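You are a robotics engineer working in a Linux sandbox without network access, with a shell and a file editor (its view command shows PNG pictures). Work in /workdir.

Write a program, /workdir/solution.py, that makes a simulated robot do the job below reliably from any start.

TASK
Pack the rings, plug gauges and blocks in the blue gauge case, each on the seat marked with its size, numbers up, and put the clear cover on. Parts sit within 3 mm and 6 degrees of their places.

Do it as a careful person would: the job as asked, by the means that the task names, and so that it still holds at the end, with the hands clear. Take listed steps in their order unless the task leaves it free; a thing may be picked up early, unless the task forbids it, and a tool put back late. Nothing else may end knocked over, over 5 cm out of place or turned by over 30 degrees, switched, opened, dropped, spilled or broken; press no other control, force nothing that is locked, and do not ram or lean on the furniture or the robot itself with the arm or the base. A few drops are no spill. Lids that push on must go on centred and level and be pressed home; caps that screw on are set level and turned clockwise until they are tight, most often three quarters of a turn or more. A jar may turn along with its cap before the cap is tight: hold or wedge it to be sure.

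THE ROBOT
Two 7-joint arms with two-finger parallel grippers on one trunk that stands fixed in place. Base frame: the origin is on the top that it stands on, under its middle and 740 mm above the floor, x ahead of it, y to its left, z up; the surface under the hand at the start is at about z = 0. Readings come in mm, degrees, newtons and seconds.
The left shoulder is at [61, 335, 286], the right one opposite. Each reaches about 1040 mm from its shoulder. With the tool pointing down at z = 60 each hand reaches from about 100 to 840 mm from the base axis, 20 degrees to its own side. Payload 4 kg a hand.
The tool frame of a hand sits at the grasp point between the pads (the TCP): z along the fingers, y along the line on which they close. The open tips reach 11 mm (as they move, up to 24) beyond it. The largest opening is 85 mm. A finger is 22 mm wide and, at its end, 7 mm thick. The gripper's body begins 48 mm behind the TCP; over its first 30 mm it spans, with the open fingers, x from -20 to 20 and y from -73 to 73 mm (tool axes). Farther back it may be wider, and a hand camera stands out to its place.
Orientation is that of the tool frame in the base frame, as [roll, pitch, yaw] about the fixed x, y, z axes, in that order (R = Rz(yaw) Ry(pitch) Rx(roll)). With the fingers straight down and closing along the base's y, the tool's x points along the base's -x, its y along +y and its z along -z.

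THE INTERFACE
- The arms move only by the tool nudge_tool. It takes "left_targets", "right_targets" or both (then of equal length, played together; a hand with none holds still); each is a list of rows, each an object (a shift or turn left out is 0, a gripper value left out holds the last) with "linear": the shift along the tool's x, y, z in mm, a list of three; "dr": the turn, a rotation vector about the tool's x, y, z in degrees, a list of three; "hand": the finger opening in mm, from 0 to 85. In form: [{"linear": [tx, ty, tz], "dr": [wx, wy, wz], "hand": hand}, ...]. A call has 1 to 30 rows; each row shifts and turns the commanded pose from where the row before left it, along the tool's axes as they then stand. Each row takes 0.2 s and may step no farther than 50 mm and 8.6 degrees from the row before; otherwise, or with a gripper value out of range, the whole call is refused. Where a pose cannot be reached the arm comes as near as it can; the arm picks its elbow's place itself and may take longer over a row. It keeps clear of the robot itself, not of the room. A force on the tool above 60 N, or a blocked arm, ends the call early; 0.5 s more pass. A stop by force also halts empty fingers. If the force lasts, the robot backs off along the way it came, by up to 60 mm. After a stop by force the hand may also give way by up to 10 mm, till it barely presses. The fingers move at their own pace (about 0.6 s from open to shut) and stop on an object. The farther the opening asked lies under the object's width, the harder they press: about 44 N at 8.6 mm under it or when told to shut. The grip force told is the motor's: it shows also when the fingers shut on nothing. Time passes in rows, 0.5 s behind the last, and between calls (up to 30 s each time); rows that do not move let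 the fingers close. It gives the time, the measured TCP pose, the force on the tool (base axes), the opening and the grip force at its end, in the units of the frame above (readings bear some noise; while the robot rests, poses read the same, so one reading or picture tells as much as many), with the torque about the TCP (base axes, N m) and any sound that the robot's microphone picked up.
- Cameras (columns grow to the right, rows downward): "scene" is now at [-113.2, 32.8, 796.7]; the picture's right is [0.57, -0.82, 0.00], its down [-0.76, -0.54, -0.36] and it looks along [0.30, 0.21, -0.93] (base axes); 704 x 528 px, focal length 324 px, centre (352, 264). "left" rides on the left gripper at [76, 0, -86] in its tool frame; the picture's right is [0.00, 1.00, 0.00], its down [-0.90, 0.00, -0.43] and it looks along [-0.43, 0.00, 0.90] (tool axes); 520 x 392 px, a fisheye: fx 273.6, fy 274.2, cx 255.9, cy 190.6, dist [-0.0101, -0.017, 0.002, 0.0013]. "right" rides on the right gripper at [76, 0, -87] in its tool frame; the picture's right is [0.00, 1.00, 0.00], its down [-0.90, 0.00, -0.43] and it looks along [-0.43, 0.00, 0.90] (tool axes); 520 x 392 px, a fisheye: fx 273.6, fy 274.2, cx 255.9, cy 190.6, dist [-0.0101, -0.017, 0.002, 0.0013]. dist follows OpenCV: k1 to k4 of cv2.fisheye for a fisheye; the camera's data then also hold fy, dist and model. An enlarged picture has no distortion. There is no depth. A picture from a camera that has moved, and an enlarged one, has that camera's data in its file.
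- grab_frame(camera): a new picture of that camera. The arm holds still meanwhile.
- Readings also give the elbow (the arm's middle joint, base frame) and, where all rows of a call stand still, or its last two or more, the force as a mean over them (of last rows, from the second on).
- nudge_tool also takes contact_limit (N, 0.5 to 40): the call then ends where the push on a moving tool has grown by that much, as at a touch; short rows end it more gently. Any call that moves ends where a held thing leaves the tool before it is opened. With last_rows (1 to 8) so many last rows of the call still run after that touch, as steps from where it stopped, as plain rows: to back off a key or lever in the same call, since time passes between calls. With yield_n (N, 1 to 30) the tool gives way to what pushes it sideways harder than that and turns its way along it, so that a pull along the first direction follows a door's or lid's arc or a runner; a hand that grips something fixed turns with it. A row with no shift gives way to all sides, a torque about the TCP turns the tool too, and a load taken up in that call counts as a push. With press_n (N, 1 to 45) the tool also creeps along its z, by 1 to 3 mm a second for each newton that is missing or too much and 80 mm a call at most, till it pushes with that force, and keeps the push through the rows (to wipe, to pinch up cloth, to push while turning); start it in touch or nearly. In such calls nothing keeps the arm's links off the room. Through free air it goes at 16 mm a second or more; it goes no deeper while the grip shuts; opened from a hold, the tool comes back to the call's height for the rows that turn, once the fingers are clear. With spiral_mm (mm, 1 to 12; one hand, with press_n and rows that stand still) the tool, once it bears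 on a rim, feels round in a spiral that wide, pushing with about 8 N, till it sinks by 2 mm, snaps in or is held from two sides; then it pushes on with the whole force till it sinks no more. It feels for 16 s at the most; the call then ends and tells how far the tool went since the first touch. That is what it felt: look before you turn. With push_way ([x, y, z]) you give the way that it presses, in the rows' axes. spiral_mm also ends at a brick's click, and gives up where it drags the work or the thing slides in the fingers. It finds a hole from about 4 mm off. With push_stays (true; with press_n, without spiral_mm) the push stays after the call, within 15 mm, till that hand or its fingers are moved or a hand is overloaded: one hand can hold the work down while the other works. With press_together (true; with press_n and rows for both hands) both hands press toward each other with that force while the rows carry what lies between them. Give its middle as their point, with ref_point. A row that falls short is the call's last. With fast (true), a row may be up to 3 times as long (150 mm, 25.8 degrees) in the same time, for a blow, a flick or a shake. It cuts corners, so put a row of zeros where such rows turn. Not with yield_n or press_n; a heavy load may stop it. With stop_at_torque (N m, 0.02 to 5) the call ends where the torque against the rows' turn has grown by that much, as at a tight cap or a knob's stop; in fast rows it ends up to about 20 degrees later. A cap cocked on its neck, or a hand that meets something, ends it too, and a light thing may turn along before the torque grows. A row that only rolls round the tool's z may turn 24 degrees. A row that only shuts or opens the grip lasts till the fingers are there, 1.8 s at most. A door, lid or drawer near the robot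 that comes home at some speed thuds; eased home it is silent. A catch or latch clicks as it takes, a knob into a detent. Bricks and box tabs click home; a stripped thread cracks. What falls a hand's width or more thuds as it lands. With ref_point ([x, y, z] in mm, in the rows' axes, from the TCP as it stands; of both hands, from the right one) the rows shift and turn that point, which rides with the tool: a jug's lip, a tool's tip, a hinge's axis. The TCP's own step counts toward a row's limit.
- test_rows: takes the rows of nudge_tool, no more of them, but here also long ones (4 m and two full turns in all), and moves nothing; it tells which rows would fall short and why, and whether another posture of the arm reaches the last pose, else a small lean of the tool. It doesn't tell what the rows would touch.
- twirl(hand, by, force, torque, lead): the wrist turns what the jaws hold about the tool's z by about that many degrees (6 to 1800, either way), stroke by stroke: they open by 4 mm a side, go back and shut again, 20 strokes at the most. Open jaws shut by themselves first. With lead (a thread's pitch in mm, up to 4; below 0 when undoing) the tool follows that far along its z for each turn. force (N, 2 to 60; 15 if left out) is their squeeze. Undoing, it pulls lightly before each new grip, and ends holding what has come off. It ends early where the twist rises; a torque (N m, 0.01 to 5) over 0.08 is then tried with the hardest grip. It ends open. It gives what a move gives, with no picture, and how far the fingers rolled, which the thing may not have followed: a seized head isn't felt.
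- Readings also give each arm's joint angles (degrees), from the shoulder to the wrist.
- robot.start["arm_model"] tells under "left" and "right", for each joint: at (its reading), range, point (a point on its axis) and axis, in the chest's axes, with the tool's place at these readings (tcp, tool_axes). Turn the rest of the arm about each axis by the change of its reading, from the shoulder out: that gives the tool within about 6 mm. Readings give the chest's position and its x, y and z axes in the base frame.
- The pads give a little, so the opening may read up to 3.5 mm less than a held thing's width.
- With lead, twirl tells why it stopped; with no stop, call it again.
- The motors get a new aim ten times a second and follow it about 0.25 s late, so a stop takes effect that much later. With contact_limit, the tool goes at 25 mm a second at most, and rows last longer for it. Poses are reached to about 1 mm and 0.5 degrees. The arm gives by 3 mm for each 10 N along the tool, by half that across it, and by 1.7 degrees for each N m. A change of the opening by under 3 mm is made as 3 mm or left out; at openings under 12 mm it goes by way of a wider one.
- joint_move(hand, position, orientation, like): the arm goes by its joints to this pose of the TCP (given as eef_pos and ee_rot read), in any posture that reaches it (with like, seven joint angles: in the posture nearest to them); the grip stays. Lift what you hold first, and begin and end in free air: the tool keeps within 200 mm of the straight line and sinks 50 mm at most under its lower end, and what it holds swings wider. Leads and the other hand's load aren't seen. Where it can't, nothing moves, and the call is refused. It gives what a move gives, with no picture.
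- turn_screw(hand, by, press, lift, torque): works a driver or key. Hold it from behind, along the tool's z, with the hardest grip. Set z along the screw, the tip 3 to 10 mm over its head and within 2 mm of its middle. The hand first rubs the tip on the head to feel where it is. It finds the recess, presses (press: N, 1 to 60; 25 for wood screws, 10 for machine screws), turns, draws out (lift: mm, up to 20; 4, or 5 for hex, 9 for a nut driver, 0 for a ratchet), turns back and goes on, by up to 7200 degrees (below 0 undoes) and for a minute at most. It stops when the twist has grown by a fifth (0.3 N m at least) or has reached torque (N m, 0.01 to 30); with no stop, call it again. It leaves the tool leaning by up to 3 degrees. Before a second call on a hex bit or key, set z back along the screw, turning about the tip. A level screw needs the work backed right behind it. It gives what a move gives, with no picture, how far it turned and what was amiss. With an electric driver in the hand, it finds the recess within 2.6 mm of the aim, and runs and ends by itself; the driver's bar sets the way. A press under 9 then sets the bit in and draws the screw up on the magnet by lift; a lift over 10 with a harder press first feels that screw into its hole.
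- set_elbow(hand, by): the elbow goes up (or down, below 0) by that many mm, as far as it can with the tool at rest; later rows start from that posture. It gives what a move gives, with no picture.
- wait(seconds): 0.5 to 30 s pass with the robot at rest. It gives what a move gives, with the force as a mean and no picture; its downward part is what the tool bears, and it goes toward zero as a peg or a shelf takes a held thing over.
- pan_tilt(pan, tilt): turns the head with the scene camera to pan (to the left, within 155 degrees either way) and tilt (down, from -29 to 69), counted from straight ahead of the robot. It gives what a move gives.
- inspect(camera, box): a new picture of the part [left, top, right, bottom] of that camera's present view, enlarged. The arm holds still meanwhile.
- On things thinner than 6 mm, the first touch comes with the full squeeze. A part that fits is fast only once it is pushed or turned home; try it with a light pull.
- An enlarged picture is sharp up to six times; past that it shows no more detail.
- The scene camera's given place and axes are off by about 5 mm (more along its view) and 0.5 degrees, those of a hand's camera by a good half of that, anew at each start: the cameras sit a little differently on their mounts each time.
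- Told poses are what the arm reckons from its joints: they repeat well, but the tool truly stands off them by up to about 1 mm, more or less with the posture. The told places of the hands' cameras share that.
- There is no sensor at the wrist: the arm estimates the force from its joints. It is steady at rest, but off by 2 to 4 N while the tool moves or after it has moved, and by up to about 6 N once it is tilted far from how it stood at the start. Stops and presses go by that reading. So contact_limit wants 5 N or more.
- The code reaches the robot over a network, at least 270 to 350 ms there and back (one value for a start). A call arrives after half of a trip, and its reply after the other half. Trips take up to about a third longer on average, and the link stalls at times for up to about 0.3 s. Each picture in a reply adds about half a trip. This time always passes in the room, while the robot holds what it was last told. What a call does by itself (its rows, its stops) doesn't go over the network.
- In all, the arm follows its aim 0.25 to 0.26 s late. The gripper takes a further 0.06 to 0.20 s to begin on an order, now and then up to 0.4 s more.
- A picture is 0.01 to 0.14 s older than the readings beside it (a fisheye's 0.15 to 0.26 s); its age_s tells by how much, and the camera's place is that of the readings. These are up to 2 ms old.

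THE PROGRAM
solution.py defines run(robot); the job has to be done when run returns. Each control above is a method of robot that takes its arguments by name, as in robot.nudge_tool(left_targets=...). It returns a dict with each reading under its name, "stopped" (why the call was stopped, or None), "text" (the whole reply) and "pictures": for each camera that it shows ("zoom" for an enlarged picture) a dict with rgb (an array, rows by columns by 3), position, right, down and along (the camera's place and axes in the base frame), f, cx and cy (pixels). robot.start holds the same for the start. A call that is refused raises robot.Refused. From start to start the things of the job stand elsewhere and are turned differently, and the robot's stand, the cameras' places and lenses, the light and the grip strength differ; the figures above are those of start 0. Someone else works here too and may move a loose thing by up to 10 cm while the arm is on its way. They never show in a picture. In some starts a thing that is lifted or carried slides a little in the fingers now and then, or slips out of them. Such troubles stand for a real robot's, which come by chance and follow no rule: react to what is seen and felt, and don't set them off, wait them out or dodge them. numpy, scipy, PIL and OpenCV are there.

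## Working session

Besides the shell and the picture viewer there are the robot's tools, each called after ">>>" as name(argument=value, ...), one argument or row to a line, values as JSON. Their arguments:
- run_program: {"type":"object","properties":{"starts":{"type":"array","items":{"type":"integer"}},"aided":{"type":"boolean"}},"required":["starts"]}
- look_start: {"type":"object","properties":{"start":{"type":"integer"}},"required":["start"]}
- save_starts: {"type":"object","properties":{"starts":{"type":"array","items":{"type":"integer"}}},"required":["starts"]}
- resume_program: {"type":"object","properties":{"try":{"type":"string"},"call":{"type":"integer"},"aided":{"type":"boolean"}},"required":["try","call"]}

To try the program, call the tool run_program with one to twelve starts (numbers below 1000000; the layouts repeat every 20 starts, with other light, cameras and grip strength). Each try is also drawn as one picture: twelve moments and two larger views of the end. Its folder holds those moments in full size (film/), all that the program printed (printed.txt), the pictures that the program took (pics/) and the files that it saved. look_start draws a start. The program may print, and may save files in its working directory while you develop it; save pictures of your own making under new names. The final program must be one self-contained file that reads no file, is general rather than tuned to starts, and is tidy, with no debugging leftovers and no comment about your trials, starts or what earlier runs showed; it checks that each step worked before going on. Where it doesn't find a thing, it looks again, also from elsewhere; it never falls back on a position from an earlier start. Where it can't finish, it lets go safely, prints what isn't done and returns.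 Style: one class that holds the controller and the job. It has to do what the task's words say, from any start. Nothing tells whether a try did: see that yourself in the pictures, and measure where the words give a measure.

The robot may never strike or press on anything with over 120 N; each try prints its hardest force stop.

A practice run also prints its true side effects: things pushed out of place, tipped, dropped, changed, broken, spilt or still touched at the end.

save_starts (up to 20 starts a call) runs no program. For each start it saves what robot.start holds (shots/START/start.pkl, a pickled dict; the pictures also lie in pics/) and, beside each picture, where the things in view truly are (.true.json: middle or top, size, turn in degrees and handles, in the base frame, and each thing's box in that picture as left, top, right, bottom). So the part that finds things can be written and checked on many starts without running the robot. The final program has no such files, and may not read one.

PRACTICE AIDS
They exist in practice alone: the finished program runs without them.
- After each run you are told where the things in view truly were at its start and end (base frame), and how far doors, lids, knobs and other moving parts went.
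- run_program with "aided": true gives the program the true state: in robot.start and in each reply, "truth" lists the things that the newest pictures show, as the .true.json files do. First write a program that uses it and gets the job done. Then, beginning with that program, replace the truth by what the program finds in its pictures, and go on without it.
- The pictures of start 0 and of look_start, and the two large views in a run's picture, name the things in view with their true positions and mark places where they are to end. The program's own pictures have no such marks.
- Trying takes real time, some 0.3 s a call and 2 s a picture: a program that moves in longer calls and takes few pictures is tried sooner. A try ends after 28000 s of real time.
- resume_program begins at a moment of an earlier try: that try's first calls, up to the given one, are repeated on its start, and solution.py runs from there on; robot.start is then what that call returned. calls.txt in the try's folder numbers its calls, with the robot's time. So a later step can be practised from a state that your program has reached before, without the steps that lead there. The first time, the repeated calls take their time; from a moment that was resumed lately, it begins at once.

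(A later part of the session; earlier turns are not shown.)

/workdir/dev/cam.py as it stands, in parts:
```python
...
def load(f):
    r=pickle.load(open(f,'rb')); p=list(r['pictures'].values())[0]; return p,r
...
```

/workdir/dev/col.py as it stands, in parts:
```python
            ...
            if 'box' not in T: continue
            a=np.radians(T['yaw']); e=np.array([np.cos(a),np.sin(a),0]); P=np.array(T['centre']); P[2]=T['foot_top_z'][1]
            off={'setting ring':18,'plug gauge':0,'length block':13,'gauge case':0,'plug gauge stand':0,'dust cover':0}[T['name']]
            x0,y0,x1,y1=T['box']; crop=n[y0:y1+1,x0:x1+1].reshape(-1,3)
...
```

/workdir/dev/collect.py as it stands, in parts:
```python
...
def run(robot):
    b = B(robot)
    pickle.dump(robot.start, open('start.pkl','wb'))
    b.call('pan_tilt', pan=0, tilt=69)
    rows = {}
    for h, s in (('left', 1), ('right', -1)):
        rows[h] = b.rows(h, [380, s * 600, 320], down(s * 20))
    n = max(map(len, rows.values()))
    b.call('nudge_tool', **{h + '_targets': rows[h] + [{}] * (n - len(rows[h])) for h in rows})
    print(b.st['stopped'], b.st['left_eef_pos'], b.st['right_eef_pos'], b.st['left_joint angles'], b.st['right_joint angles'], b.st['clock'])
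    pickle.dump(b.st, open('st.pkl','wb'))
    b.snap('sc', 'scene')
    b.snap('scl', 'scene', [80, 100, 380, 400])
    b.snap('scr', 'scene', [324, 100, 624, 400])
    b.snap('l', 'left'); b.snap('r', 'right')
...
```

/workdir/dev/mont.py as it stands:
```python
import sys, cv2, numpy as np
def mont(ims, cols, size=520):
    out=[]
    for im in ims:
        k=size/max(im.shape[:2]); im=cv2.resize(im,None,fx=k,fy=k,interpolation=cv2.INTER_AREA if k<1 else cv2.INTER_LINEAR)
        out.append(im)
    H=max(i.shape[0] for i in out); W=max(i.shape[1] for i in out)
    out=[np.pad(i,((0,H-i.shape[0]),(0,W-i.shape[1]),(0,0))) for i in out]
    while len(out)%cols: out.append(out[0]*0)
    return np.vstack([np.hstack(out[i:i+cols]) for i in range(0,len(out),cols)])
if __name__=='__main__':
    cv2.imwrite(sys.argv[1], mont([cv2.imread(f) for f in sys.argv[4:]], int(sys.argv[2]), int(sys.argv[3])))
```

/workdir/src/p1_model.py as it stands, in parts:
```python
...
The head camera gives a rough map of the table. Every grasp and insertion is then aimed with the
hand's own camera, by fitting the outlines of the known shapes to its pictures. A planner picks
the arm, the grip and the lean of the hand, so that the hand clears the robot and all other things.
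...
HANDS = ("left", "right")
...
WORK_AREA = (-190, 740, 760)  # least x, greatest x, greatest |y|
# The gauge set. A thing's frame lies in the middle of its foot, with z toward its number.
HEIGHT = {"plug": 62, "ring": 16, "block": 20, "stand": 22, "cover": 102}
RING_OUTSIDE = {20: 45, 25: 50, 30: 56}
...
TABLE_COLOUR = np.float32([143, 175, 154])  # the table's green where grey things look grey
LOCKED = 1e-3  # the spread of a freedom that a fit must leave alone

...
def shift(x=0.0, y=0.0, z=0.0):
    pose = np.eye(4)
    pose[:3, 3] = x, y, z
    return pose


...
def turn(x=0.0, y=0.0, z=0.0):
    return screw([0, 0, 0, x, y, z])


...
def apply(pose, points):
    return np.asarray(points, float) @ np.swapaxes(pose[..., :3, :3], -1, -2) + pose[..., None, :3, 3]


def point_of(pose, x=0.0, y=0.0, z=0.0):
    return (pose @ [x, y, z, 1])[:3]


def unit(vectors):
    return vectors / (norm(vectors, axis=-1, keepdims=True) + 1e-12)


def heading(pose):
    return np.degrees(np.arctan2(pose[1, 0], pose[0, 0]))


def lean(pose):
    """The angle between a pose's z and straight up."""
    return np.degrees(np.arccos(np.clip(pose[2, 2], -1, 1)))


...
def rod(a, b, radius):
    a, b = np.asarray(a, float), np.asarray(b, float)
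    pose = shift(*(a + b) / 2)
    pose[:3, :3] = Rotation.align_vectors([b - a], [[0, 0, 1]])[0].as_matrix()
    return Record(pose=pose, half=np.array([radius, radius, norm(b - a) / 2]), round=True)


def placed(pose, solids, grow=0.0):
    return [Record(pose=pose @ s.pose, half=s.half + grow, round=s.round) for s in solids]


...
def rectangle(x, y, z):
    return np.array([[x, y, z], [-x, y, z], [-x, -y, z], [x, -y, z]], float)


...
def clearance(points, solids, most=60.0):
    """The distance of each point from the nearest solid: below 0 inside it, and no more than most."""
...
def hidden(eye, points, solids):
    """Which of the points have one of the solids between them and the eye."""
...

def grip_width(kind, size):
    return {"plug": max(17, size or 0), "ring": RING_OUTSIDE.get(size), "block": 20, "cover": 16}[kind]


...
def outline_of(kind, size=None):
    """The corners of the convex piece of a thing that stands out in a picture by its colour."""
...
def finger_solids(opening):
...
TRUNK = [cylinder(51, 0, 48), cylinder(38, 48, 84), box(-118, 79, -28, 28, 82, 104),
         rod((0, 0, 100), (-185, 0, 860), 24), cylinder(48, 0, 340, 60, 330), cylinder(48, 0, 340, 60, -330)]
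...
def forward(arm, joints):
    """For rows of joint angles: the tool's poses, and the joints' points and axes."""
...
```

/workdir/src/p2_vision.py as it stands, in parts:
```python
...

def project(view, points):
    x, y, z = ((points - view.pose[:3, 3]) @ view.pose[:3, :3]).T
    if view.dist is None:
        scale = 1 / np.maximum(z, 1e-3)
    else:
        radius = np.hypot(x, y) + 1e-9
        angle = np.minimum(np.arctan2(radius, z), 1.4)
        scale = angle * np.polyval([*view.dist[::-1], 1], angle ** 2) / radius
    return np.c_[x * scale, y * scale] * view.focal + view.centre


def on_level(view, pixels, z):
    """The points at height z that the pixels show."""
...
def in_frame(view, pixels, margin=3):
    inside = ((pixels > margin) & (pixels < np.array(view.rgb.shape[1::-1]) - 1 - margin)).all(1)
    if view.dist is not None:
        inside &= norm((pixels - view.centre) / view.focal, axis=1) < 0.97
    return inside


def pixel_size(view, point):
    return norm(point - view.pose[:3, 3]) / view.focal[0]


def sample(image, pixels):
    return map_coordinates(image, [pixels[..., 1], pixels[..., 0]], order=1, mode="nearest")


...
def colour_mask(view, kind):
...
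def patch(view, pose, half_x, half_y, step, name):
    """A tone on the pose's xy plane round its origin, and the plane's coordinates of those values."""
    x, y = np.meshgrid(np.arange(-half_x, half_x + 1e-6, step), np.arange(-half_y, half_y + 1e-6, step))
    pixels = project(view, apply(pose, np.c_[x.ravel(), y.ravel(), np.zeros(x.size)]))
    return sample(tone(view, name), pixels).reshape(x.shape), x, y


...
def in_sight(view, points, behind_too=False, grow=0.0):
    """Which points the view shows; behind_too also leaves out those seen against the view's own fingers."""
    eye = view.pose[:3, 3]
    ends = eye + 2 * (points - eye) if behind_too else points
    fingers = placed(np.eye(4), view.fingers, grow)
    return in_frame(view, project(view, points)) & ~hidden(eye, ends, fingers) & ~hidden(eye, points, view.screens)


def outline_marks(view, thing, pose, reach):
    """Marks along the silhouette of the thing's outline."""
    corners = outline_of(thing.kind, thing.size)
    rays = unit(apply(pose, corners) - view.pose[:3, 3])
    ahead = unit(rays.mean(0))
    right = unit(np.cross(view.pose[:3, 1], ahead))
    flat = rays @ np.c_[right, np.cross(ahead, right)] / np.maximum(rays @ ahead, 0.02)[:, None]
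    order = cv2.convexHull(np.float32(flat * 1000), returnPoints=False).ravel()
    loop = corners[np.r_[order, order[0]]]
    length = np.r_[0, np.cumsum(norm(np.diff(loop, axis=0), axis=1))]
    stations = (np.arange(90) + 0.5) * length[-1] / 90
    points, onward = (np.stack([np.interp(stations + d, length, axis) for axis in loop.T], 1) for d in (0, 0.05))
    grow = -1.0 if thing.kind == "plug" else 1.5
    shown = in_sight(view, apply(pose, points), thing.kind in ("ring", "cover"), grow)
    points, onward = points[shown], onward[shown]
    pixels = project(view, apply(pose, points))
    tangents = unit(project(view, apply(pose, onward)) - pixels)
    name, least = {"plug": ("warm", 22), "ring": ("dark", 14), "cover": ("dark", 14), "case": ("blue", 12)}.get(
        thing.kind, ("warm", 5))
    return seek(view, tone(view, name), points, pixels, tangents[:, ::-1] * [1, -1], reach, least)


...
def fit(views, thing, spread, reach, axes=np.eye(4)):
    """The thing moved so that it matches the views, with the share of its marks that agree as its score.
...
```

View /workdir/pics/a.png

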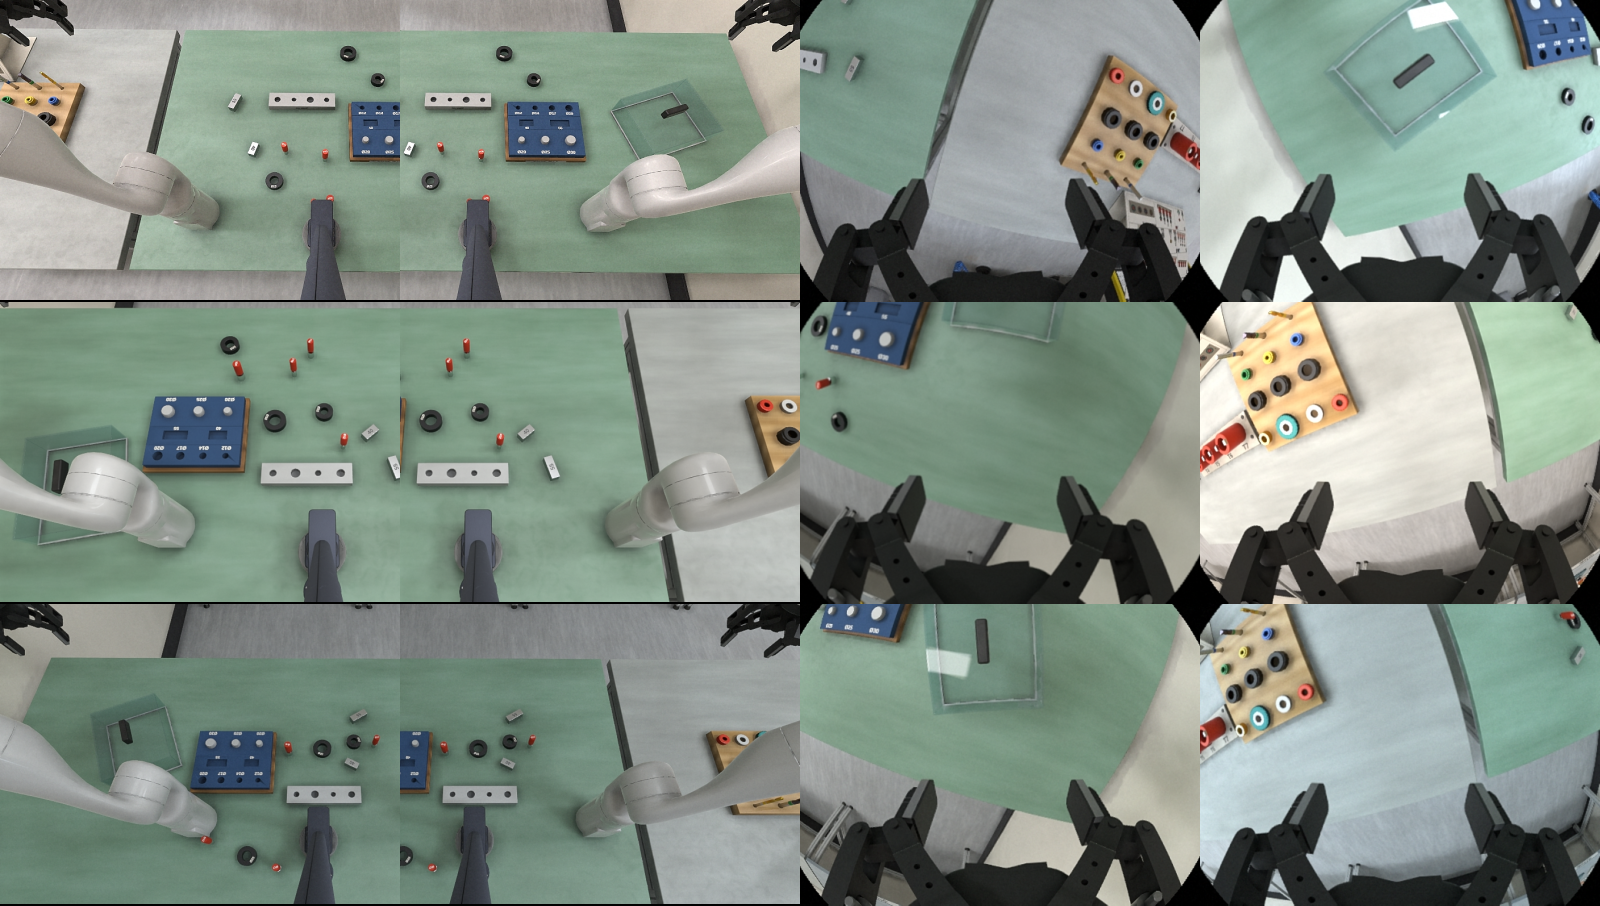

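```bash
cd /workdir; python3 - <<'E'
s=open('src/p2_vision.py').read()
s=s.replace('''def project(view, points):''','''def view_of(picture, mount, gain):
    """A picture with its camera's model, and with colours balanced on the table (or else by gain)."""
    rgb = picture["rgb"].astype(np.float32)
    some = rgb[::4, ::4].reshape(-1, 3)
    table = some[(some[:, 1] ** 2 > 1.2 * some[:, 0] * some[:, 2]) & (some.min(1) > 45) & (some.argmax(1) > 0)]
    if len(table) > 0.08 * len(some):
        gain = TABLE_COLOUR / np.median(table, 0)
    pose = shift(*picture["position"])
    pose[:3, :3] = Rotation.from_matrix(np.c_[picture["right"], picture["down"], picture["along"]]).as_matrix()
    return Record(rgb=rgb * gain, gain=gain, told=pose, pose=pose @ mount, dist=picture.get("dist"),
                  focal=np.array([picture["f"], picture.get("fy", picture["f"])]),
                  centre=np.array([picture["cx"], picture["cy"]]) - 0.6, tones={}, fingers=[], screens=[])


def project(view, points):''',1)
open('src/p2_vision.py','w').write(s)
E
cat > src/p3_find.py <<'E'


# ---------------------------------------------------------------- finding things in a picture

def open_ground(view):
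    """A mask of the pixels that show the work area with nothing in the way."""
    rows, columns = view.rgb.shape[:2]
    pixels = np.stack(np.meshgrid(np.arange(1.5, columns, 4), np.arange(1.5, rows, 4)), -1)
    points = on_level(view, pixels.reshape(-1, 2), 45)
    free = in_work_area(points) & in_frame(view, pixels.reshape(-1, 2), 0)
    free[free] = ~hidden(view.pose[:3, 3], points[free], placed(np.eye(4), view.fingers, 2) + view.screens)
    return cv2.resize(np.uint8(free.reshape(pixels.shape[:2])), (columns, rows), interpolation=cv2.INTER_NEAREST) > 0


def blobs(view, ground, kind):
    """The pixels of each patch that has the colour and roughly the size of that kind of thing."""
    mask = np.uint8(colour_mask(view, kind) & ground)
    red, green, blue = cv2.split(view.rgb)
    backdrop = (green ** 2 > 1.15 * red * blue) | colour_mask(view, "case")
    count, labels, stats, centres = cv2.connectedComponentsWithStats(cv2.morphologyEx(mask, cv2.MORPH_OPEN, np.ones((2, 2))))
    least, most = BLOB_AREA[kind]
    for index in range(1, count):
        area = stats[index, cv2.CC_STAT_AREA]
        if area < 12 or not least < area * pixel_size(view, on_level(view, centres[index], 30)[0]) ** 2 < most:
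            continue
        blob = np.uint8(labels == index)
        band = (cv2.dilate(blob, np.ones((25, 25))) > cv2.dilate(blob, np.ones((5, 5)))) & ground
        if backdrop[band].sum() > 0.35 * band.sum():
            yield np.argwhere(blob)[:, ::-1].astype(float)


def guesses(view, kind, pixels, level):
    """Things that, resting at that level, might show as this patch."""
    rise = {"plug": 44, "ring": 10, "block": 19, "stand": 21, "cover": 92, "case": 34}[kind]
    points = on_level(view, pixels[::1 + len(pixels) // 1500], level + rise)[:, :2]
    middle, (length, width), angle = cv2.minAreaRect(np.float32(points))
    if width > length:
        length, width, angle = width, length, angle + 90
    pose = shift(*middle, level) @ turn(z=angle)
    if kind == "plug":
        lying = shift(*on_level(view, pixels.mean(0), level + 9)[0]) @ turn(z=angle) @ turn(y=90) @ shift(z=-44)
        found = [(None, pose)] + ([(None, lying)] if length > 30 else [])
    elif kind == "ring":
        found = [(size, pose) for size, outside in RING_OUTSIDE.items() if outside > width - 12]
    elif kind == "block":
        found = [(size, pose) for size in (40, 55)]
    elif kind == "case":
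        found = [(None, pose @ turn(z=quarter)) for quarter in (0, 90)]
    else:
        spare = {"stand": 210, "cover": 70}[kind] - length
        found = [(None, pose @ shift(x=x)) for x in ((-spare / 2, spare / 2) if spare > 12 else (0,))]
    return [Record(kind=kind, size=size, pose=pose, packed=False) for size, pose in found]


def settle(view, thing, reach):
    """The thing slid and turned on what it rests on, till it matches the view."""
    spins = thing.kind not in ("plug", "ring") or lean(thing.pose) > 45
    return fit([view], thing, [reach, reach, LOCKED, LOCKED, LOCKED, 8 if spins else LOCKED], reach)


def coverage(view, thing):
    """The share of the thing's outline that has its colour; None if the view does not show that place."""
    corners = apply(thing.pose, outline_of(thing.kind, thing.size))
    points = corners.mean(0) + 0.75 * (corners - corners.mean(0))
    if in_sight(view, points, grow=3).mean() < 0.8 or pixel_size(view, points[0]) > 2:
        return None
    return sample(np.float32(colour_mask(view, thing.kind)), project(view, points)).mean()


def sightings(view, kinds, platforms, known):
    """The things of these kinds that the view shows, but for the known ones.

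    They rest on the table or on one of the platforms, which are flat solids."""
    ground, found = open_ground(view), []
    for kind in kinds:
        for pixels in blobs(view, ground, kind):
            if any(t.kind == kind and norm(project(view, apply(t.pose, outline_of(kind, t.size))).mean(0)
                                           - pixels.mean(0)) * pixel_size(view, t.pose[:3, 3]) < 12 for t in known):
                continue
            levels = [0]
            for solid in platforms if kind in ("plug", "ring", "block") else []:
                top = solid.pose[2, 3] + solid.half[2]
                if clearance(on_level(view, pixels.mean(0), top + 10), [solid])[0] < 12:
                    levels.append(top)
            reach = {"case": 20, "stand": 14, "cover": 14}.get(kind, 9)
            found += [settle(view, guess, reach) for level in levels for guess in guesses(view, kind, pixels, level)]
    kept = []
    for thing in sorted(found, key=lambda t: -t.score + 0.15 * (lean(t.pose) > 45) + 0.002 * t.pose[2, 3]):
        spot = project(view, apply(thing.pose, outline_of(thing.kind, thing.size))).mean(0)
        if thing.score > 0.45 and all(norm(spot - other) * pixel_size(view, thing.pose[:3, 3]) > 14 for _, other in kept):
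            kept.append((thing, spot))
    return [thing for thing, _ in kept]
E
python3 - <<'E'
s=open('/workdir/src/p1_model.py').read()
s=s.replace('''LOCKED = 1e-3''','''BLOB_AREA = {"plug": (70, 1400), "ring": (500, 5000), "block": (250, 3000), "cover": (450, 4500),
             "stand": (3000, 22000), "case": (9000, 90000)}  # square mm, as a camera sees them
LOCKED = 1e-3''',1)
s=s.replace('''def grip_width(kind, size):''','''def in_work_area(points):
    return (points[:, 0] > WORK_AREA[0]) & (points[:, 0] < WORK_AREA[1]) & (abs(points[:, 1]) < WORK_AREA[2])


def grip_width(kind, size):''',1)
open('/workdir/src/p1_model.py','w').write(s)
E
cat > dev/lib.py <<'E'
import glob,json,pickle,time,sys
src=''.join(open(f).read() for f in sorted(glob.glob('/workdir/src/p[1-4]_*.py')))
exec(compile(src,'lib','exec'))
KIND={'setting ring':'ring','plug gauge':'plug','length block':'block','dust cover':'cover','gauge case':'case','plug gauge stand':'stand'}
def truth_things(lst):
    out=[]
    for t in lst:
        k=KIND.get(t['name'])
        if not k: continue
        size={'ring':lambda:{45:20,50:25,56:30}.get(round(t['size'][0])),'block':lambda:round(max(t['size'])),'plug':lambda:20 if t['size'][0]>19 else None}.get(k,lambda:None)()
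        out.append(Record(kind=k,size=size,pose=shift(t['centre'][0],t['centre'][1],t['foot_top_z'][0])@turn(z=t['yaw']),packed=False))
    return out
def layout(n):
    seen=[]
    for c in ('scene','left','right'):
        for t in json.load(open(f'/workdir/shots/{n}/pics/000_{c}.true.json'))['things']:
            if not any(s['name']==t['name'] and s['centre']==t['centre'] for s in seen): seen.append(t)
    return truth_things(seen)
def arm_of(st,hand):
    m=st['arm_model'][hand]; chest=np.array(st['chest position'])
    tool=shift(*(np.array(m['tcp'])+chest)); tool[:3,:3]=np.array(m['tool_axes']).T
    return Record(at=np.array(m['at']),range=np.array(m['range']),points=np.array(m['point'])+chest,axes=unit(np.array(m['axis'])),tool=tool)
def tool_of(r,h):
    p=shift(*r[h+'_eef_pos']); p[:3,:3]=Rotation.from_euler('xyz',r[h+'_ee_rot'],degrees=True).as_matrix(); return p
def pic(f): return list(pickle.load(open(f,'rb'))['pictures'].values())[0]
def draw(view,things,img=None):
    img=np.ascontiguousarray(np.clip(view.rgb,0,255).astype(np.uint8)) if img is None else img
    for t in things:
        px=project(view,apply(t.pose,outline_of(t.kind,t.size)))
        cv2.polylines(img,[cv2.convexHull(np.int32(np.clip(px,-2000,2000)*16))],True,(255,0,255),1,cv2.LINE_AA,4)
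        if t.kind=='cover': cv2.polylines(img,[np.int32(np.clip(project(view,apply(t.pose,np.vstack([a+np.linspace(0,1,12)[:,None]*(b-a) for a,b in zip(rectangle(112.9,92.9,4.5),np.roll(rectangle(112.9,92.9,4.5),-1,0))]))),-2000,2000)*16)],True,(255,0,255),1,cv2.LINE_AA,4)
        cv2.putText(img,f'{t.kind[0]}{t.size or ""} {getattr(t,"score",0):.2f}',tuple(int(v) for v in np.clip(px.max(0),0,900)),0,0.4,(255,255,0),1)
    return img
def compare(found,truth):
    out=[]
    for f in found:
        c=[t for t in truth if t.kind==f.kind]
        t=min(c,key=lambda t:norm(t.pose[:2,3]-f.pose[:2,3])) if c else None
        d=f.pose[:3,3]-t.pose[:3,3] if t else np.full(3,999)
        a=(heading(f.pose)-heading(t.pose)+90)%180-90 if t and f.kind not in('plug','ring') else 0
        bad=norm(d)>15 or (f.kind!='plug' and f.size!=t.size) or abs(a)>5 or lean(f.pose)>5
        out.append((bad,f'{f.kind}{f.size or ""} s{f.score:.2f} n{f.seen} d{np.round(d[:2],1)} z{f.pose[2,3]:.0f} a{a:.1f}'+(f' BAD at {np.round(f.pose[:3,3])} lean {lean(f.pose):.0f}' if bad else ''),t))
    return out
E
cat > dev/t_scene.py <<'E'
from lib import *
def links(arm,j):
    tool,p,_=forward(arm,np.array([j])); p=p[0]
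    return [rod(a,b,52) for a,b in ((p[1],p[3]),(p[3],p[5]),(p[5],point_of(tool[0],z=-95)))]
for n in (1,3,4,8,12,14):
    d=f'/workdir/runs/009_start{n}/'; st0=pickle.load(open(d+'start.pkl','rb')); st=pickle.load(open(d+'st.pkl','rb'))
    truth=layout(n); screens=TRUNK+[s for h in HANDS for s in links(arm_of(st0,h),st[h+'_joint angles'])]
    got=set()
    for f in ('scl','scr','l','r'):
        v=view_of(pic(d+f+'.pkl'),np.eye(4),np.ones(3,np.float32))
        if f in 'lr':
            h={'l':'left','r':'right'}[f]; v.fingers=placed(tool_of(st,h),finger_solids(85)); v.screens=TRUNK
        else: v.screens=screens
        t=time.time(); found=sightings(v,list(BLOB_AREA),[],[]); t=time.time()-t
        res=compare(found,truth)
        got|={id(r[2]) for r in res if not r[0]}
        print(n,f,f'{t:.2f}s',' '.join(f'{x.kind[0]}{x.score:.2f}' for x in found),[r[1] for r in res if r[0]])
        cv2.imwrite(f'/tmp/v_{n}_{f}.png',draw(v,found)[...,::-1])
    print('   missing',[(t.kind,t.pose[:2,3]) for t in truth if id(t) not in got])
E
cd dev && python3 t_scene.py
```

```text
1 scl 0.43s r0.99 c0.99 p0.98 b0.97 p0.97 r0.97 r0.97 b0.89 c0.86 s0.66 p0.62 b0.49 ['stand s0.66 n80 d[999 999] z0 a0.0 BAD at [ 130. -108.    0.] lean 0', 'block55 s0.49 n70 d[-87.6 518.4] z-0 a88.1 BAD at [200. 430.  -0.] lean 0']
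1 scr 0.39s r0.98 c0.98 r0.98 r0.98 b0.97 p0.96 p0.96 p0.96 b0.94 b0.91 p0.65 b0.63 c0.62 s0.52 ['block55 s0.91 n36 d[-224.7 -396.3] z0 a-85.5 BAD at [  63. -484.    0.] lean 0', 'block55 s0.63 n53 d[ -93.4 -346.2] z0 a-59.6 BAD at [ 195. -434.    0.] lean 0', 'case s0.62 n64 d[-21.4 -14.1] z-0 a-89.6 BAD at [214. 136.  -0.] lean 0', 'stand s0.52 n88 d[999 999] z0 a0.0 BAD at [ 128. -108.    0.] lean 0']
1 l 0.13s c0.78 []
1 r 0.08s b0.99 []
   missing []
3 scl 0.46s r1.00 b0.99 p0.98 p0.98 b0.98 r0.98 p0.96 r0.91 b0.77 p0.60 b0.59 c0.50 c0.46 ['block55 s0.77 n44 d[-130.   370.7] z0 a-51.8 BAD at [177. 420.   0.] lean 0', 'block55 s0.59 n18 d[-263.5  250.6] z0 a59.3 BAD at [ 43. 300.   0.] lean 0', 'case s0.46 n90 d[ -8.5 -15.1] z0 a-89.7 BAD at [327. 235.   0.] lean 0']
3 scr 0.40s r1.00 b0.99 p0.99 b0.99 p0.99 p0.98 r0.97 p0.95 r0.90 b0.56 b0.52 b0.51 s0.51 ['block40 s0.56 n36 d[102.6 209.1] z0 a-87.1 BAD at [410. 258.   0.] lean 0', 'block55 s0.52 n45 d[-261.  -342.2] z-0 a-82.2 BAD at [  46. -293.   -0.] lean 0', 'block40 s0.51 n90 d[ 90.3 135. ] z-0 a-76.5 BAD at [397. 184.  -0.] lean 0']
3 l 0.28s c0.99 p0.99 r0.97 c0.68 ['ring20 s0.97 n31 d[-2.  11.8] z0 a0.0 BAD at [520.  67.   0.] lean 0']
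3 r 0.22s b1.00 r0.68 r0.58 ['ring30 s0.68 n37 d[2.4 3. ] z0 a0.0 BAD at [ 284. -197.    0.] lean 0', 'ring25 s0.58 n33 d[238.2 -55.1] z0 a0.0 BAD at [760.  -0.   0.] lean 0']
   missing []
4 scl 0.45s r0.99 p0.97 p0.96 p0.94 r0.94 r0.93 b0.76 b0.70 c0.67 s0.56 s0.56 b0.55 b0.55 s0.51 c0.47 b0.45 ['block55 s0.70 n48 d[-58.2 232.1] z0 a72.2 BAD at [192. 436.   0.] lean 0', 'case s0.67 n55 d[-26.6  19.1] z-0 a89.5 BAD at [ 288. -181.   -0.] lean 0', 'stand s0.56 n39 d[-535.6 -153.9] z0 a-0.9 BAD at [-116.  -89.    0.] lean 0', 'block40 s0.55 n38 d[-188.2  274.4] z0 a-78.3 BAD at [ 62. 478.   0.] lean 0', 'stand s0.51 n39 d[-536.9 -242.6] z0 a-0.8 BAD at [-117. -178.    0.] lean 0', 'case s0.47 n58 d[-5.8 34.5] z-0 a-0.8 BAD at [ 309. -165.   -0.] lean 0', 'block40 s0.45 n90 d[  18.4 -329.1] z-0 a-19.2 BAD at [ 268. -125.   -0.] lean 0']
4 scr 0.48s r0.99 p0.98 p0.94 p0.94 r0.93 r0.93 c0.86 b0.78 b0.77 c0.76 b0.70 s0.55 s0.54 s0.50 ['block40 s0.78 n39 d[ -65.2 -641.9] z0 a-40.0 BAD at [ 185. -438.    0.] lean 0', 'block55 s0.77 n44 d[-187.3 -738.3] z0 a-62.2 BAD at [  63. -534.    0.] lean 0', 'stand s0.55 n38 d[-534.6   24.7] z0 a-0.4 BAD at [-115.   90.    0.] lean 0', 'stand s0.54 n39 d[-534.  109.] z0 a-0.5 BAD at [-114.  174.    0.] lean 0', 'stand s0.50 n90 d[-17.4  -3.9] z-0 a-0.6 BAD at [403.  61.  -0.] lean 0']
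4 l 0.20s b0.96 []
4 r 0.26s c0.61 b0.55 c0.47 ['block40 s0.55 n53 d[  24.3 -461.6] z-0 a-70.1 BAD at [ 274. -258.   -0.] lean 0', 'case s0.47 n38 d[ -1.6 -39.3] z-0 a-0.2 BAD at [ 313. -239.   -0.] lean 0']
   missing [('plug', array([80., 21.]))]
8 scl 0.48s b0.98 b0.96 p0.95 p0.94 r0.93 r0.93 r0.92 p0.89 c0.88 s0.88 s0.86 s0.81 b0.64 p0.64 b0.55 ['stand s0.88 n42 d[514.1 645.6] z0 a-0.1 BAD at [694. 681.   0.] lean 0', 'stand s0.86 n42 d[513.3 117.4] z0 a-0.1 BAD at [693. 152.   0.] lean 0', 'block55 s0.64 n43 d[-96.4 558.9] z0 a-75.1 BAD at [191. 442.   0.] lean 0', 'block40 s0.55 n72 d[-228.9  722.4] z-0 a60.7 BAD at [ 58. 605.  -0.] lean 0']
8 scr 0.34s p0.95 b0.95 p0.95 r0.94 p0.93 r0.92 b0.92 s0.54 b0.48 ['block40 s0.48 n45 d[-157.3 -119.9] z-0 a8.7 BAD at [  39. -292.   -0.] lean 0']
8 l 0.24s p0.86 r0.81 b0.64 ['block55 s0.64 n64 d[ 46.  311.4] z0 a-33.4 BAD at [333. 194.   0.] lean 0']
8 r 0.15s  []
   missing [('cover', array([148., 548.]))]
12 scl 0.43s r0.99 b0.98 p0.97 c0.97 b0.97 p0.96 r0.94 r0.93 p0.93 c0.85 s0.81 p0.65 c0.48 b0.46 ['block55 s0.97 n90 d[-12.6  10.4] z0 a-0.2 BAD at [ 380. -116.    0.] lean 0', 'case s0.48 n83 d[-30.1 -11.2] z-0 a-89.8 BAD at [205. 239.  -0.] lean 0', 'block55 s0.46 n44 d[-238.9  147.7] z0 a-59.8 BAD at [-12.  50.   0.] lean 0']
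12 scr 0.37s r0.99 b0.98 p0.97 b0.95 r0.95 p0.92 r0.91 s0.82 p0.66 p0.53 b0.49 ['block55 s0.95 n90 d[-12.7  10.6] z0 a0.1 BAD at [ 380. -115.    0.] lean 0', 'plug s0.53 n39 d[   2.8 -565.1] z0 a0.0 BAD at [ 294. -734.    0.] lean 0', 'block40 s0.49 n48 d[-234.2  148.1] z0 a-57.9 BAD at [-7. 50.  0.] lean 0']
12 l 0.18s c0.76 []
12 r 0.14s b0.99 ['block40 s0.99 n43 d[  2.6 -10.9] z0 a-1.7 BAD at [ 396. -137.    0.] lean 0']
   missing [('block', array([ 393., -126.]))]
14 scl 0.41s p0.99 r0.98 r0.97 p0.96 p0.96 r0.86 b0.86 s0.80 s0.80 p0.70 b0.69 ['stand s0.80 n20 d[-533.3 -115.2] z0 a0.0 BAD at [-163. -100.    0.] lean 0', 'stand s0.80 n21 d[-533.2 -208. ] z0 a0.1 BAD at [-163. -193.    0.] lean 0']
14 scr 0.48s p0.99 r0.99 p0.98 b0.97 p0.97 b0.96 r0.88 r0.86 b0.83 s0.80 b0.77 s0.76 s0.75 p0.72 b0.63 c0.53 c0.46 r0.46 ['block55 s0.83 n40 d[ 114.8 -363.6] z0 a8.8 BAD at [ 185. -438.    0.] lean 0', 'stand s0.80 n20 d[-533.2  175. ] z0 a-0.1 BAD at [-163.  190.    0.] lean 0', 'block55 s0.77 n41 d[ -10.9 -414.4] z0 a-17.2 BAD at [  59. -488.    0.] lean 0', 'stand s0.76 n19 d[-533.3   85. ] z0 a-0.1 BAD at [-163.  100.    0.] lean 0', 'stand s0.75 n49 d[-533.5 -693.1] z0 a-0.1 BAD at [-164. -678.    0.] lean 0', 'block55 s0.63 n56 d[ -12.4 -471.3] z-0 a-63.3 BAD at [  58. -545.   -0.] lean 0', 'case s0.46 n85 d[-27.6 -19.9] z-0 a-89.9 BAD at [ 237. -270.   -0.] lean 0', 'ring20 s0.46 n62 d[-582.2 -280.2] z0 a0.0 BAD at [-161. -533.    0.] lean 0']
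14 l 0.15s p0.93 []
14 r 0.10s  []
   missing [('cover', array([ 186., -545.])), ('stand', array([370.,  15.]))]
```

```bash
cd /workdir; python3 dev/mont.py pics/a.png 2 704 /tmp/v_4_scr.png /tmp/v_12_scl.png /tmp/v_14_scr.png /tmp/v_1_scl.png
```

```text
(no output)
```

View /workdir/pics/a.png

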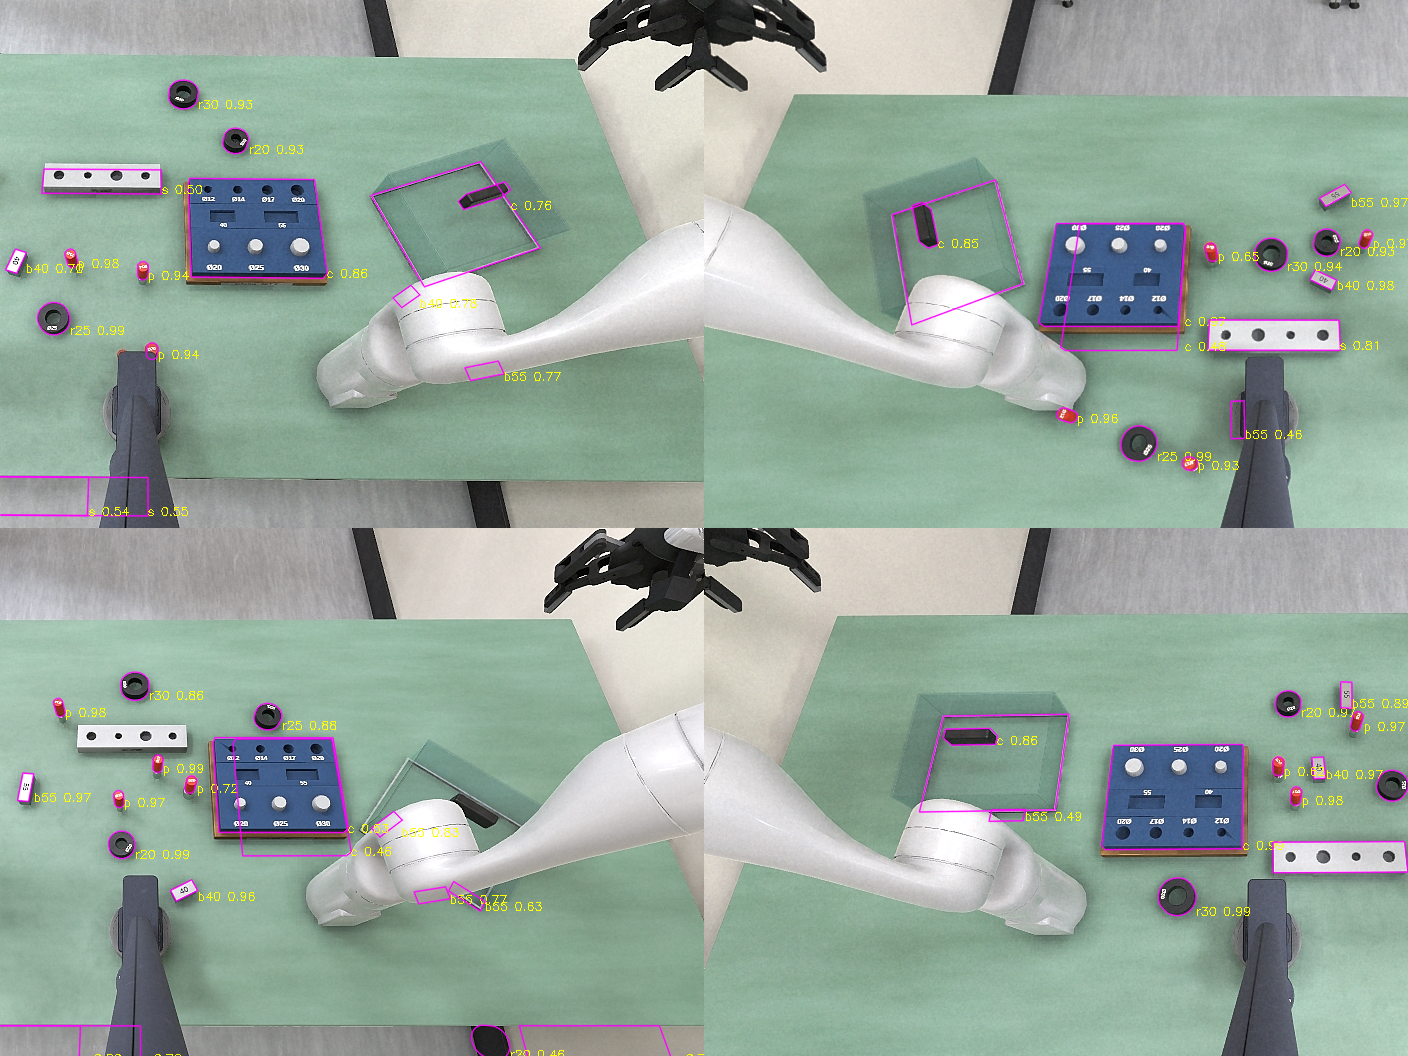

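```bash
cd /workdir; cat > src/p3_find.py <<'E'


# ---------------------------------------------------------------- finding things in a picture

def filled(view, pixels):
    """A mask of the convex hull of the pixels."""
    mask = np.zeros(view.rgb.shape[:2], np.uint8)
    return cv2.fillConvexPoly(mask, cv2.convexHull(np.int32(np.clip(pixels, -3000, 3000).round())), 1) > 0


def patches(mask, least):
    """The pixels of each connected patch of the mask that has more than so many."""
    mask = cv2.morphologyEx(np.uint8(mask), cv2.MORPH_OPEN, np.ones((2, 2)))
    _, labels, stats, _ = cv2.connectedComponentsWithStats(mask)
    return [np.argwhere(labels == k)[:, ::-1] for k in np.flatnonzero(stats[:, cv2.CC_STAT_AREA] > least) if k]


def open_ground(view):
    """A mask of the pixels that show the green table, or things on it, with no part of the robot in the way."""
    rows, columns = view.rgb.shape[:2]
    pixels = np.stack(np.meshgrid(np.arange(1.5, columns, 4), np.arange(1.5, rows, 4)), -1)
    points = on_level(view, pixels.reshape(-1, 2), 30)
    free = in_work_area(points) & in_frame(view, pixels.reshape(-1, 2), 0)
    free[free] = ~hidden(view.pose[:3, 3], points[free], placed(np.eye(4), view.fingers, 2) + view.screens)
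    free = cv2.resize(np.uint8(free.reshape(pixels.shape[:2])), (columns, rows), interpolation=cv2.INTER_NEAREST) > 0
    table = patches((colour_mask(view, "table") | colour_mask(view, "case")) & free, 0.01 * free.size)
    return free & filled(view, np.vstack(table)) if table else free & False


def silhouette(view, thing):
    return project(view, apply(thing.pose, outline_of(thing.kind, thing.size)))


def guesses(view, kind, pixels, level):
    """Things that, resting at that level, might show as this patch."""
    rise = {"plug": 44, "ring": 10, "block": 19, "stand": 21, "cover": 92, "case": 34}[kind]
    points = on_level(view, pixels[::1 + len(pixels) // 1500], level + rise)[:, :2]
    middle, (length, width), angle = cv2.minAreaRect(np.float32(points))
    if width > length:
        length, width, angle = width, length, angle + 90
    pose = shift(*middle, level) @ turn(z=angle)
    if kind == "plug":
        lying = shift(*on_level(view, pixels.mean(0), level + 9)[0]) @ turn(z=angle) @ turn(y=90) @ shift(z=-44)
        found = [(None, pose), (20, pose)] + ([(None, lying), (20, lying)] if length > 30 else [])
    elif kind == "ring":
        found = [(size, pose) for size, outside in RING_OUTSIDE.items() if outside > width - 12]
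    elif kind == "block":
        found = [(size, pose) for size in (40, 55)]
    elif kind == "case":
        found = [(None, pose @ turn(z=quarter)) for quarter in (0, 90)]
    else:
        spare = {"stand": 210, "cover": 70}[kind] - length
        found = [(None, pose @ shift(x=x)) for x in ((-spare / 2, spare / 2) if spare > 12 else (0,))]
    return [Record(kind=kind, size=size, pose=pose, packed=False) for size, pose in found]


def settle(view, thing, reach):
    """The thing slid and turned on what it rests on, till it matches the view."""
    spins = thing.kind not in ("plug", "ring") or lean(thing.pose) > 45
    return fit([view], thing, [reach, reach, LOCKED, LOCKED, LOCKED, 8 if spins else LOCKED], reach)


def coverage(view, thing):
    """The share of the thing's outline that has its colour; None if the view does not show that place."""
    corners = apply(thing.pose, outline_of(thing.kind, thing.size))
    points = corners.mean(0) + 0.75 * (corners - corners.mean(0))
    if in_sight(view, points, grow=3).mean() < 0.8 or pixel_size(view, points[0]) > 2:
        return None
    return sample(np.float32(colour_mask(view, thing.kind)), project(view, points)).mean()


def explain(view, ground, kinds, pixels, platforms):
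    """The thing of one of these kinds that best accounts for the patch, or None.

    It rests on the table or on one of the platforms, which are flat solids."""
    middle, shape = pixels.mean(0), filled(view, pixels) & ground
    area = len(pixels) * pixel_size(view, on_level(view, middle, 30)[0]) ** 2
    tops = [(solid, solid.pose[2, 3] + solid.half[2]) for solid in platforms]
    raised = [top for solid, top in tops if clearance(on_level(view, middle, top + 10), [solid])[0] < 12]
    best, best_merit = None, 0.4
    for kind in kinds:
        if not PATCH_AREA[kind][0] < area < PATCH_AREA[kind][1]:
            continue
        for level in [0] + (raised if kind in PARTS else []):
            for guess in guesses(view, kind, pixels, level):
                thing = settle(view, guess, 9 if kind in PARTS else 16)
                drawn = filled(view, silhouette(view, thing)) & ground
                thing.overlap = (drawn & shape).sum() / (drawn | shape).sum()
                merit = thing.score * min(1, thing.overlap + 0.15) - 0.12 * (lean(thing.pose) > 45) - 0.05 * (level > 0)
                if merit > best_merit and clearance(thing.pose[None, :3, 3] + [0, 0, 8], platforms + TRUNK)[0] > 0:
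                    best, best_merit = thing, merit
    return best


def sightings(view, families, platforms, known):
    """The things that the view shows, but for the known ones; a family is some kinds of one colour."""
    ground, found = open_ground(view), []
    for kinds in families:
        mask = colour_mask(view, kinds[0]) & ground
        for thing in known:
            if thing.kind in kinds and in_sight(view, thing.pose[None, :3, 3] + [0, 0, 1])[0]:
                mask &= cv2.dilate(np.uint8(filled(view, silhouette(view, thing))), np.ones((7, 7))) == 0
        found += [explain(view, ground, kinds, pixels, platforms) for pixels in patches(mask, 12)]
    return [thing for thing in found if thing]
E
python3 - <<'E'
s=open('/workdir/src/p1_model.py').read()
s=s.replace('BLOB_AREA = {','PATCH_AREA = {').replace('''             "stand": (3000''','''              "stand": (3000''')
s=s.replace('''HEIGHT = {''','''PARTS = ("block", "plug", "ring")
FAMILIES = (("case",), ("stand", "block"), ("ring", "cover"), ("plug",))  # kinds that share a colour
HEIGHT = {''',1)
s+='''

def links(arm, joints):
    """Rods that stand for an arm from its shoulder to its hand."""
    (tool,), (points,), (axes,) = forward(arm, np.array([joints], float))
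    return [rod(points[1] - 75 * axes[1], points[1] + 75 * axes[1], 52), rod(points[1], points[3], 75),
            rod(points[3], points[5], 55), rod(points[5], point_of(tool, z=-50), 45)]
'''
open('/workdir/src/p1_model.py','w').write(s)
s=open('/workdir/src/p2_vision.py').read()
s=s.replace('''    if kind == "plug":
        return (red > 1.75''','''    if kind == "table":
        return (red < 0.92 * green) & (red > 0.65 * green) & (blue < 0.95 * green)
    if kind == "plug":
        return (red > 1.75''',1)
s=s.replace('''    name, least = {"plug": ("warm", 22), "ring": ("dark", 14), "cover": ("dark", 14), "case": ("blue", 12)}.get(
        thing.kind, ("warm", 5))''','''    name, least = {"plug": ("warm", 22), "ring": ("dark", 14), "cover": ("dark", 14), "case": ("blue", 12),
                   "stand": ("pale", 10), "block": ("warm", 5)}[thing.kind]''')
open('/workdir/src/p2_vision.py','w').write(s)
s=open('/workdir/dev/t_scene.py').read()
s=s[:s.index('def links')]+s[s.index('for n in'):]
s=s.replace('list(BLOB_AREA)','FAMILIES').replace("{x.kind[0]}{x.score:.2f}","{x.kind[0]}{x.score*100:.0f}/{x.overlap*100:.0f}")
open('/workdir/dev/t_scene.py','w').write(s)
s=open('/workdir/dev/lib.py').read()
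s=s.replace("norm(d)>15","norm(d)>20").replace("s{f.score:.2f} n","s{f.score:.2f} o{getattr(f,\"overlap\",0):.2f} n")
open('/workdir/dev/lib.py','w').write(s)
E
cd dev && python3 t_scene.py
```

```text
1 scl 0.51s c99/97 b89/74 b97/77 s100/88 r97/80 c85/83 r97/88 r99/85 p97/68 p99/74 p98/51 ['stand s1.00 o0.88 n80 d[999 999] z-0 a0.0 BAD at [ 130. -109.   -0.] lean 0']
1 scr 0.53s c58/89 b94/83 b97/78 b78/69 s97/88 r98/80 r98/83 r98/85 p96/65 p96/73 p96/46 p96/50 ['block55 s0.78 o0.69 n43 d[-129.2 -300.6] z-0 a-52.6 BAD at [ 159. -389.   -0.] lean 0', 'stand s0.97 o0.88 n90 d[999 999] z-0 a0.0 BAD at [ 130. -108.   -0.] lean 0']
1 l 0.10s b71/62 c78/80 ['block55 s0.71 o0.62 n90 d[ 23.9 534.1] z0 a87.8 BAD at [312. 446.   0.] lean 0']
1 r 0.08s b99/75 []
   missing []
3 scl 0.47s c51/97 b98/69 b99/72 s96/84 r100/83 r98/82 r91/86 p98/66 p98/57 p98/75 p96/46 []
3 scr 0.46s b99/73 b56/67 b99/69 s96/84 b82/62 r100/84 r97/84 r90/87 p99/66 p99/54 p100/88 p95/45 ['block40 s0.56 o0.67 n36 d[102.6 209.1] z0 a-87.1 BAD at [410. 258.   0.] lean 0', 'block55 s0.82 o0.62 n32 d[-312.9 -276.7] z0 a-35.3 BAD at [ 162. -399.    0.] lean 0']
3 l 0.22s c99/97 c68/86 r97/87 p99/55 ['ring20 s0.97 o0.87 n31 d[-2.  11.8] z0 a0.0 BAD at [520.  67.   0.] lean 0']
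3 r 0.16s b100/71 r66/67 ['ring30 s0.66 o0.67 n37 d[2.3 3. ] z0 a0.0 BAD at [ 284. -197.    0.] lean 0']
   missing []
4 scl 0.51s c67/78 s90/82 b76/76 b55/78 b83/76 r94/81 r93/79 r99/86 p96/47 p97/47 p94/56 ['case s0.67 o0.78 n55 d[-26.5  19.1] z-0 a89.5 BAD at [ 288. -181.   -0.] lean 0', 'block55 s0.83 o0.76 n35 d[-94.3 188.3] z0 a64.9 BAD at [156. 392.   0.] lean 0']
4 scr 0.54s c86/96 s92/79 b70/74 b60/60 b78/81 r93/80 r93/82 c77/79 r99/86 p98/51 p94/46 p99/35 ['block40 s0.60 o0.60 n54 d[-221.7 -496.6] z-0 a41.0 BAD at [  28. -293.   -0.] lean 0', 'block55 s0.78 o0.81 n43 d[-226.3 -569.2] z-0 a-54.8 BAD at [  24. -365.   -0.] lean 0']
4 l 0.17s b96/71 []
4 r 0.23s b51/69 c61/78 ['block40 s0.51 o0.69 n52 d[  24.1 -462.1] z-0 a-76.3 BAD at [ 274. -258.   -0.] lean 0']
   missing [('plug', array([80., 21.]))]
8 scl 0.50s c87/98 b96/80 b98/90 s100/88 b92/82 r92/82 r93/82 r93/85 p89/56 p94/60 p95/75 p95/67 ['block55 s0.92 o0.82 n38 d[-259.1  484.5] z0 a-57.7 BAD at [ 28. 368.   0.] lean 0']
8 scr 0.37s b95/78 b92/85 s100/88 r92/81 r94/86 p95/57 p95/59 p93/67 []
8 l 0.20s r73/80 p86/57 ['ring20 s0.73 o0.80 n90 d[-1.8 -0.4] z0 a0.0 BAD at [549. 248.   0.] lean 0']
8 r 0.13s  []
   missing [('cover', array([148., 548.]))]
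12 scl 0.53s c97/96 b97/73 b98/80 s100/92 c89/87 r93/79 r94/83 r99/85 p97/50 p97/72 p96/51 p93/72 []
12 scr 0.52s b95/74 b98/76 s100/91 r91/79 r95/84 r99/91 p97/48 p97/58 p92/67 []
12 l 0.12s c76/80 []
12 r 0.13s b99/61 ['block40 s0.99 o0.61 n43 d[  2.6 -10.9] z0 a-1.7 BAD at [ 396. -137.    0.] lean 0']
   missing []
14 scl 0.49s s88/79 b69/75 b77/67 b86/70 r86/78 r97/78 r98/80 p96/49 p99/65 p96/49 p96/43 ['block55 s0.77 o0.67 n43 d[-112.4  172.8] z-0 a53.8 BAD at [151. 383.  -0.] lean 0']
14 scr 0.55s c53/94 s88/76 b97/79 b96/75 b78/69 r86/76 r88/78 r99/84 p98/51 p99/59 p95/71 p97/41 ['block55 s0.78 o0.69 n40 d[ -43.2 -295.6] z-0 a-6.6 BAD at [  27. -370.   -0.] lean 0']
14 l 0.11s p93/65 []
14 r 0.10s  []
   missing [('cover', array([ 186., -545.]))]
```

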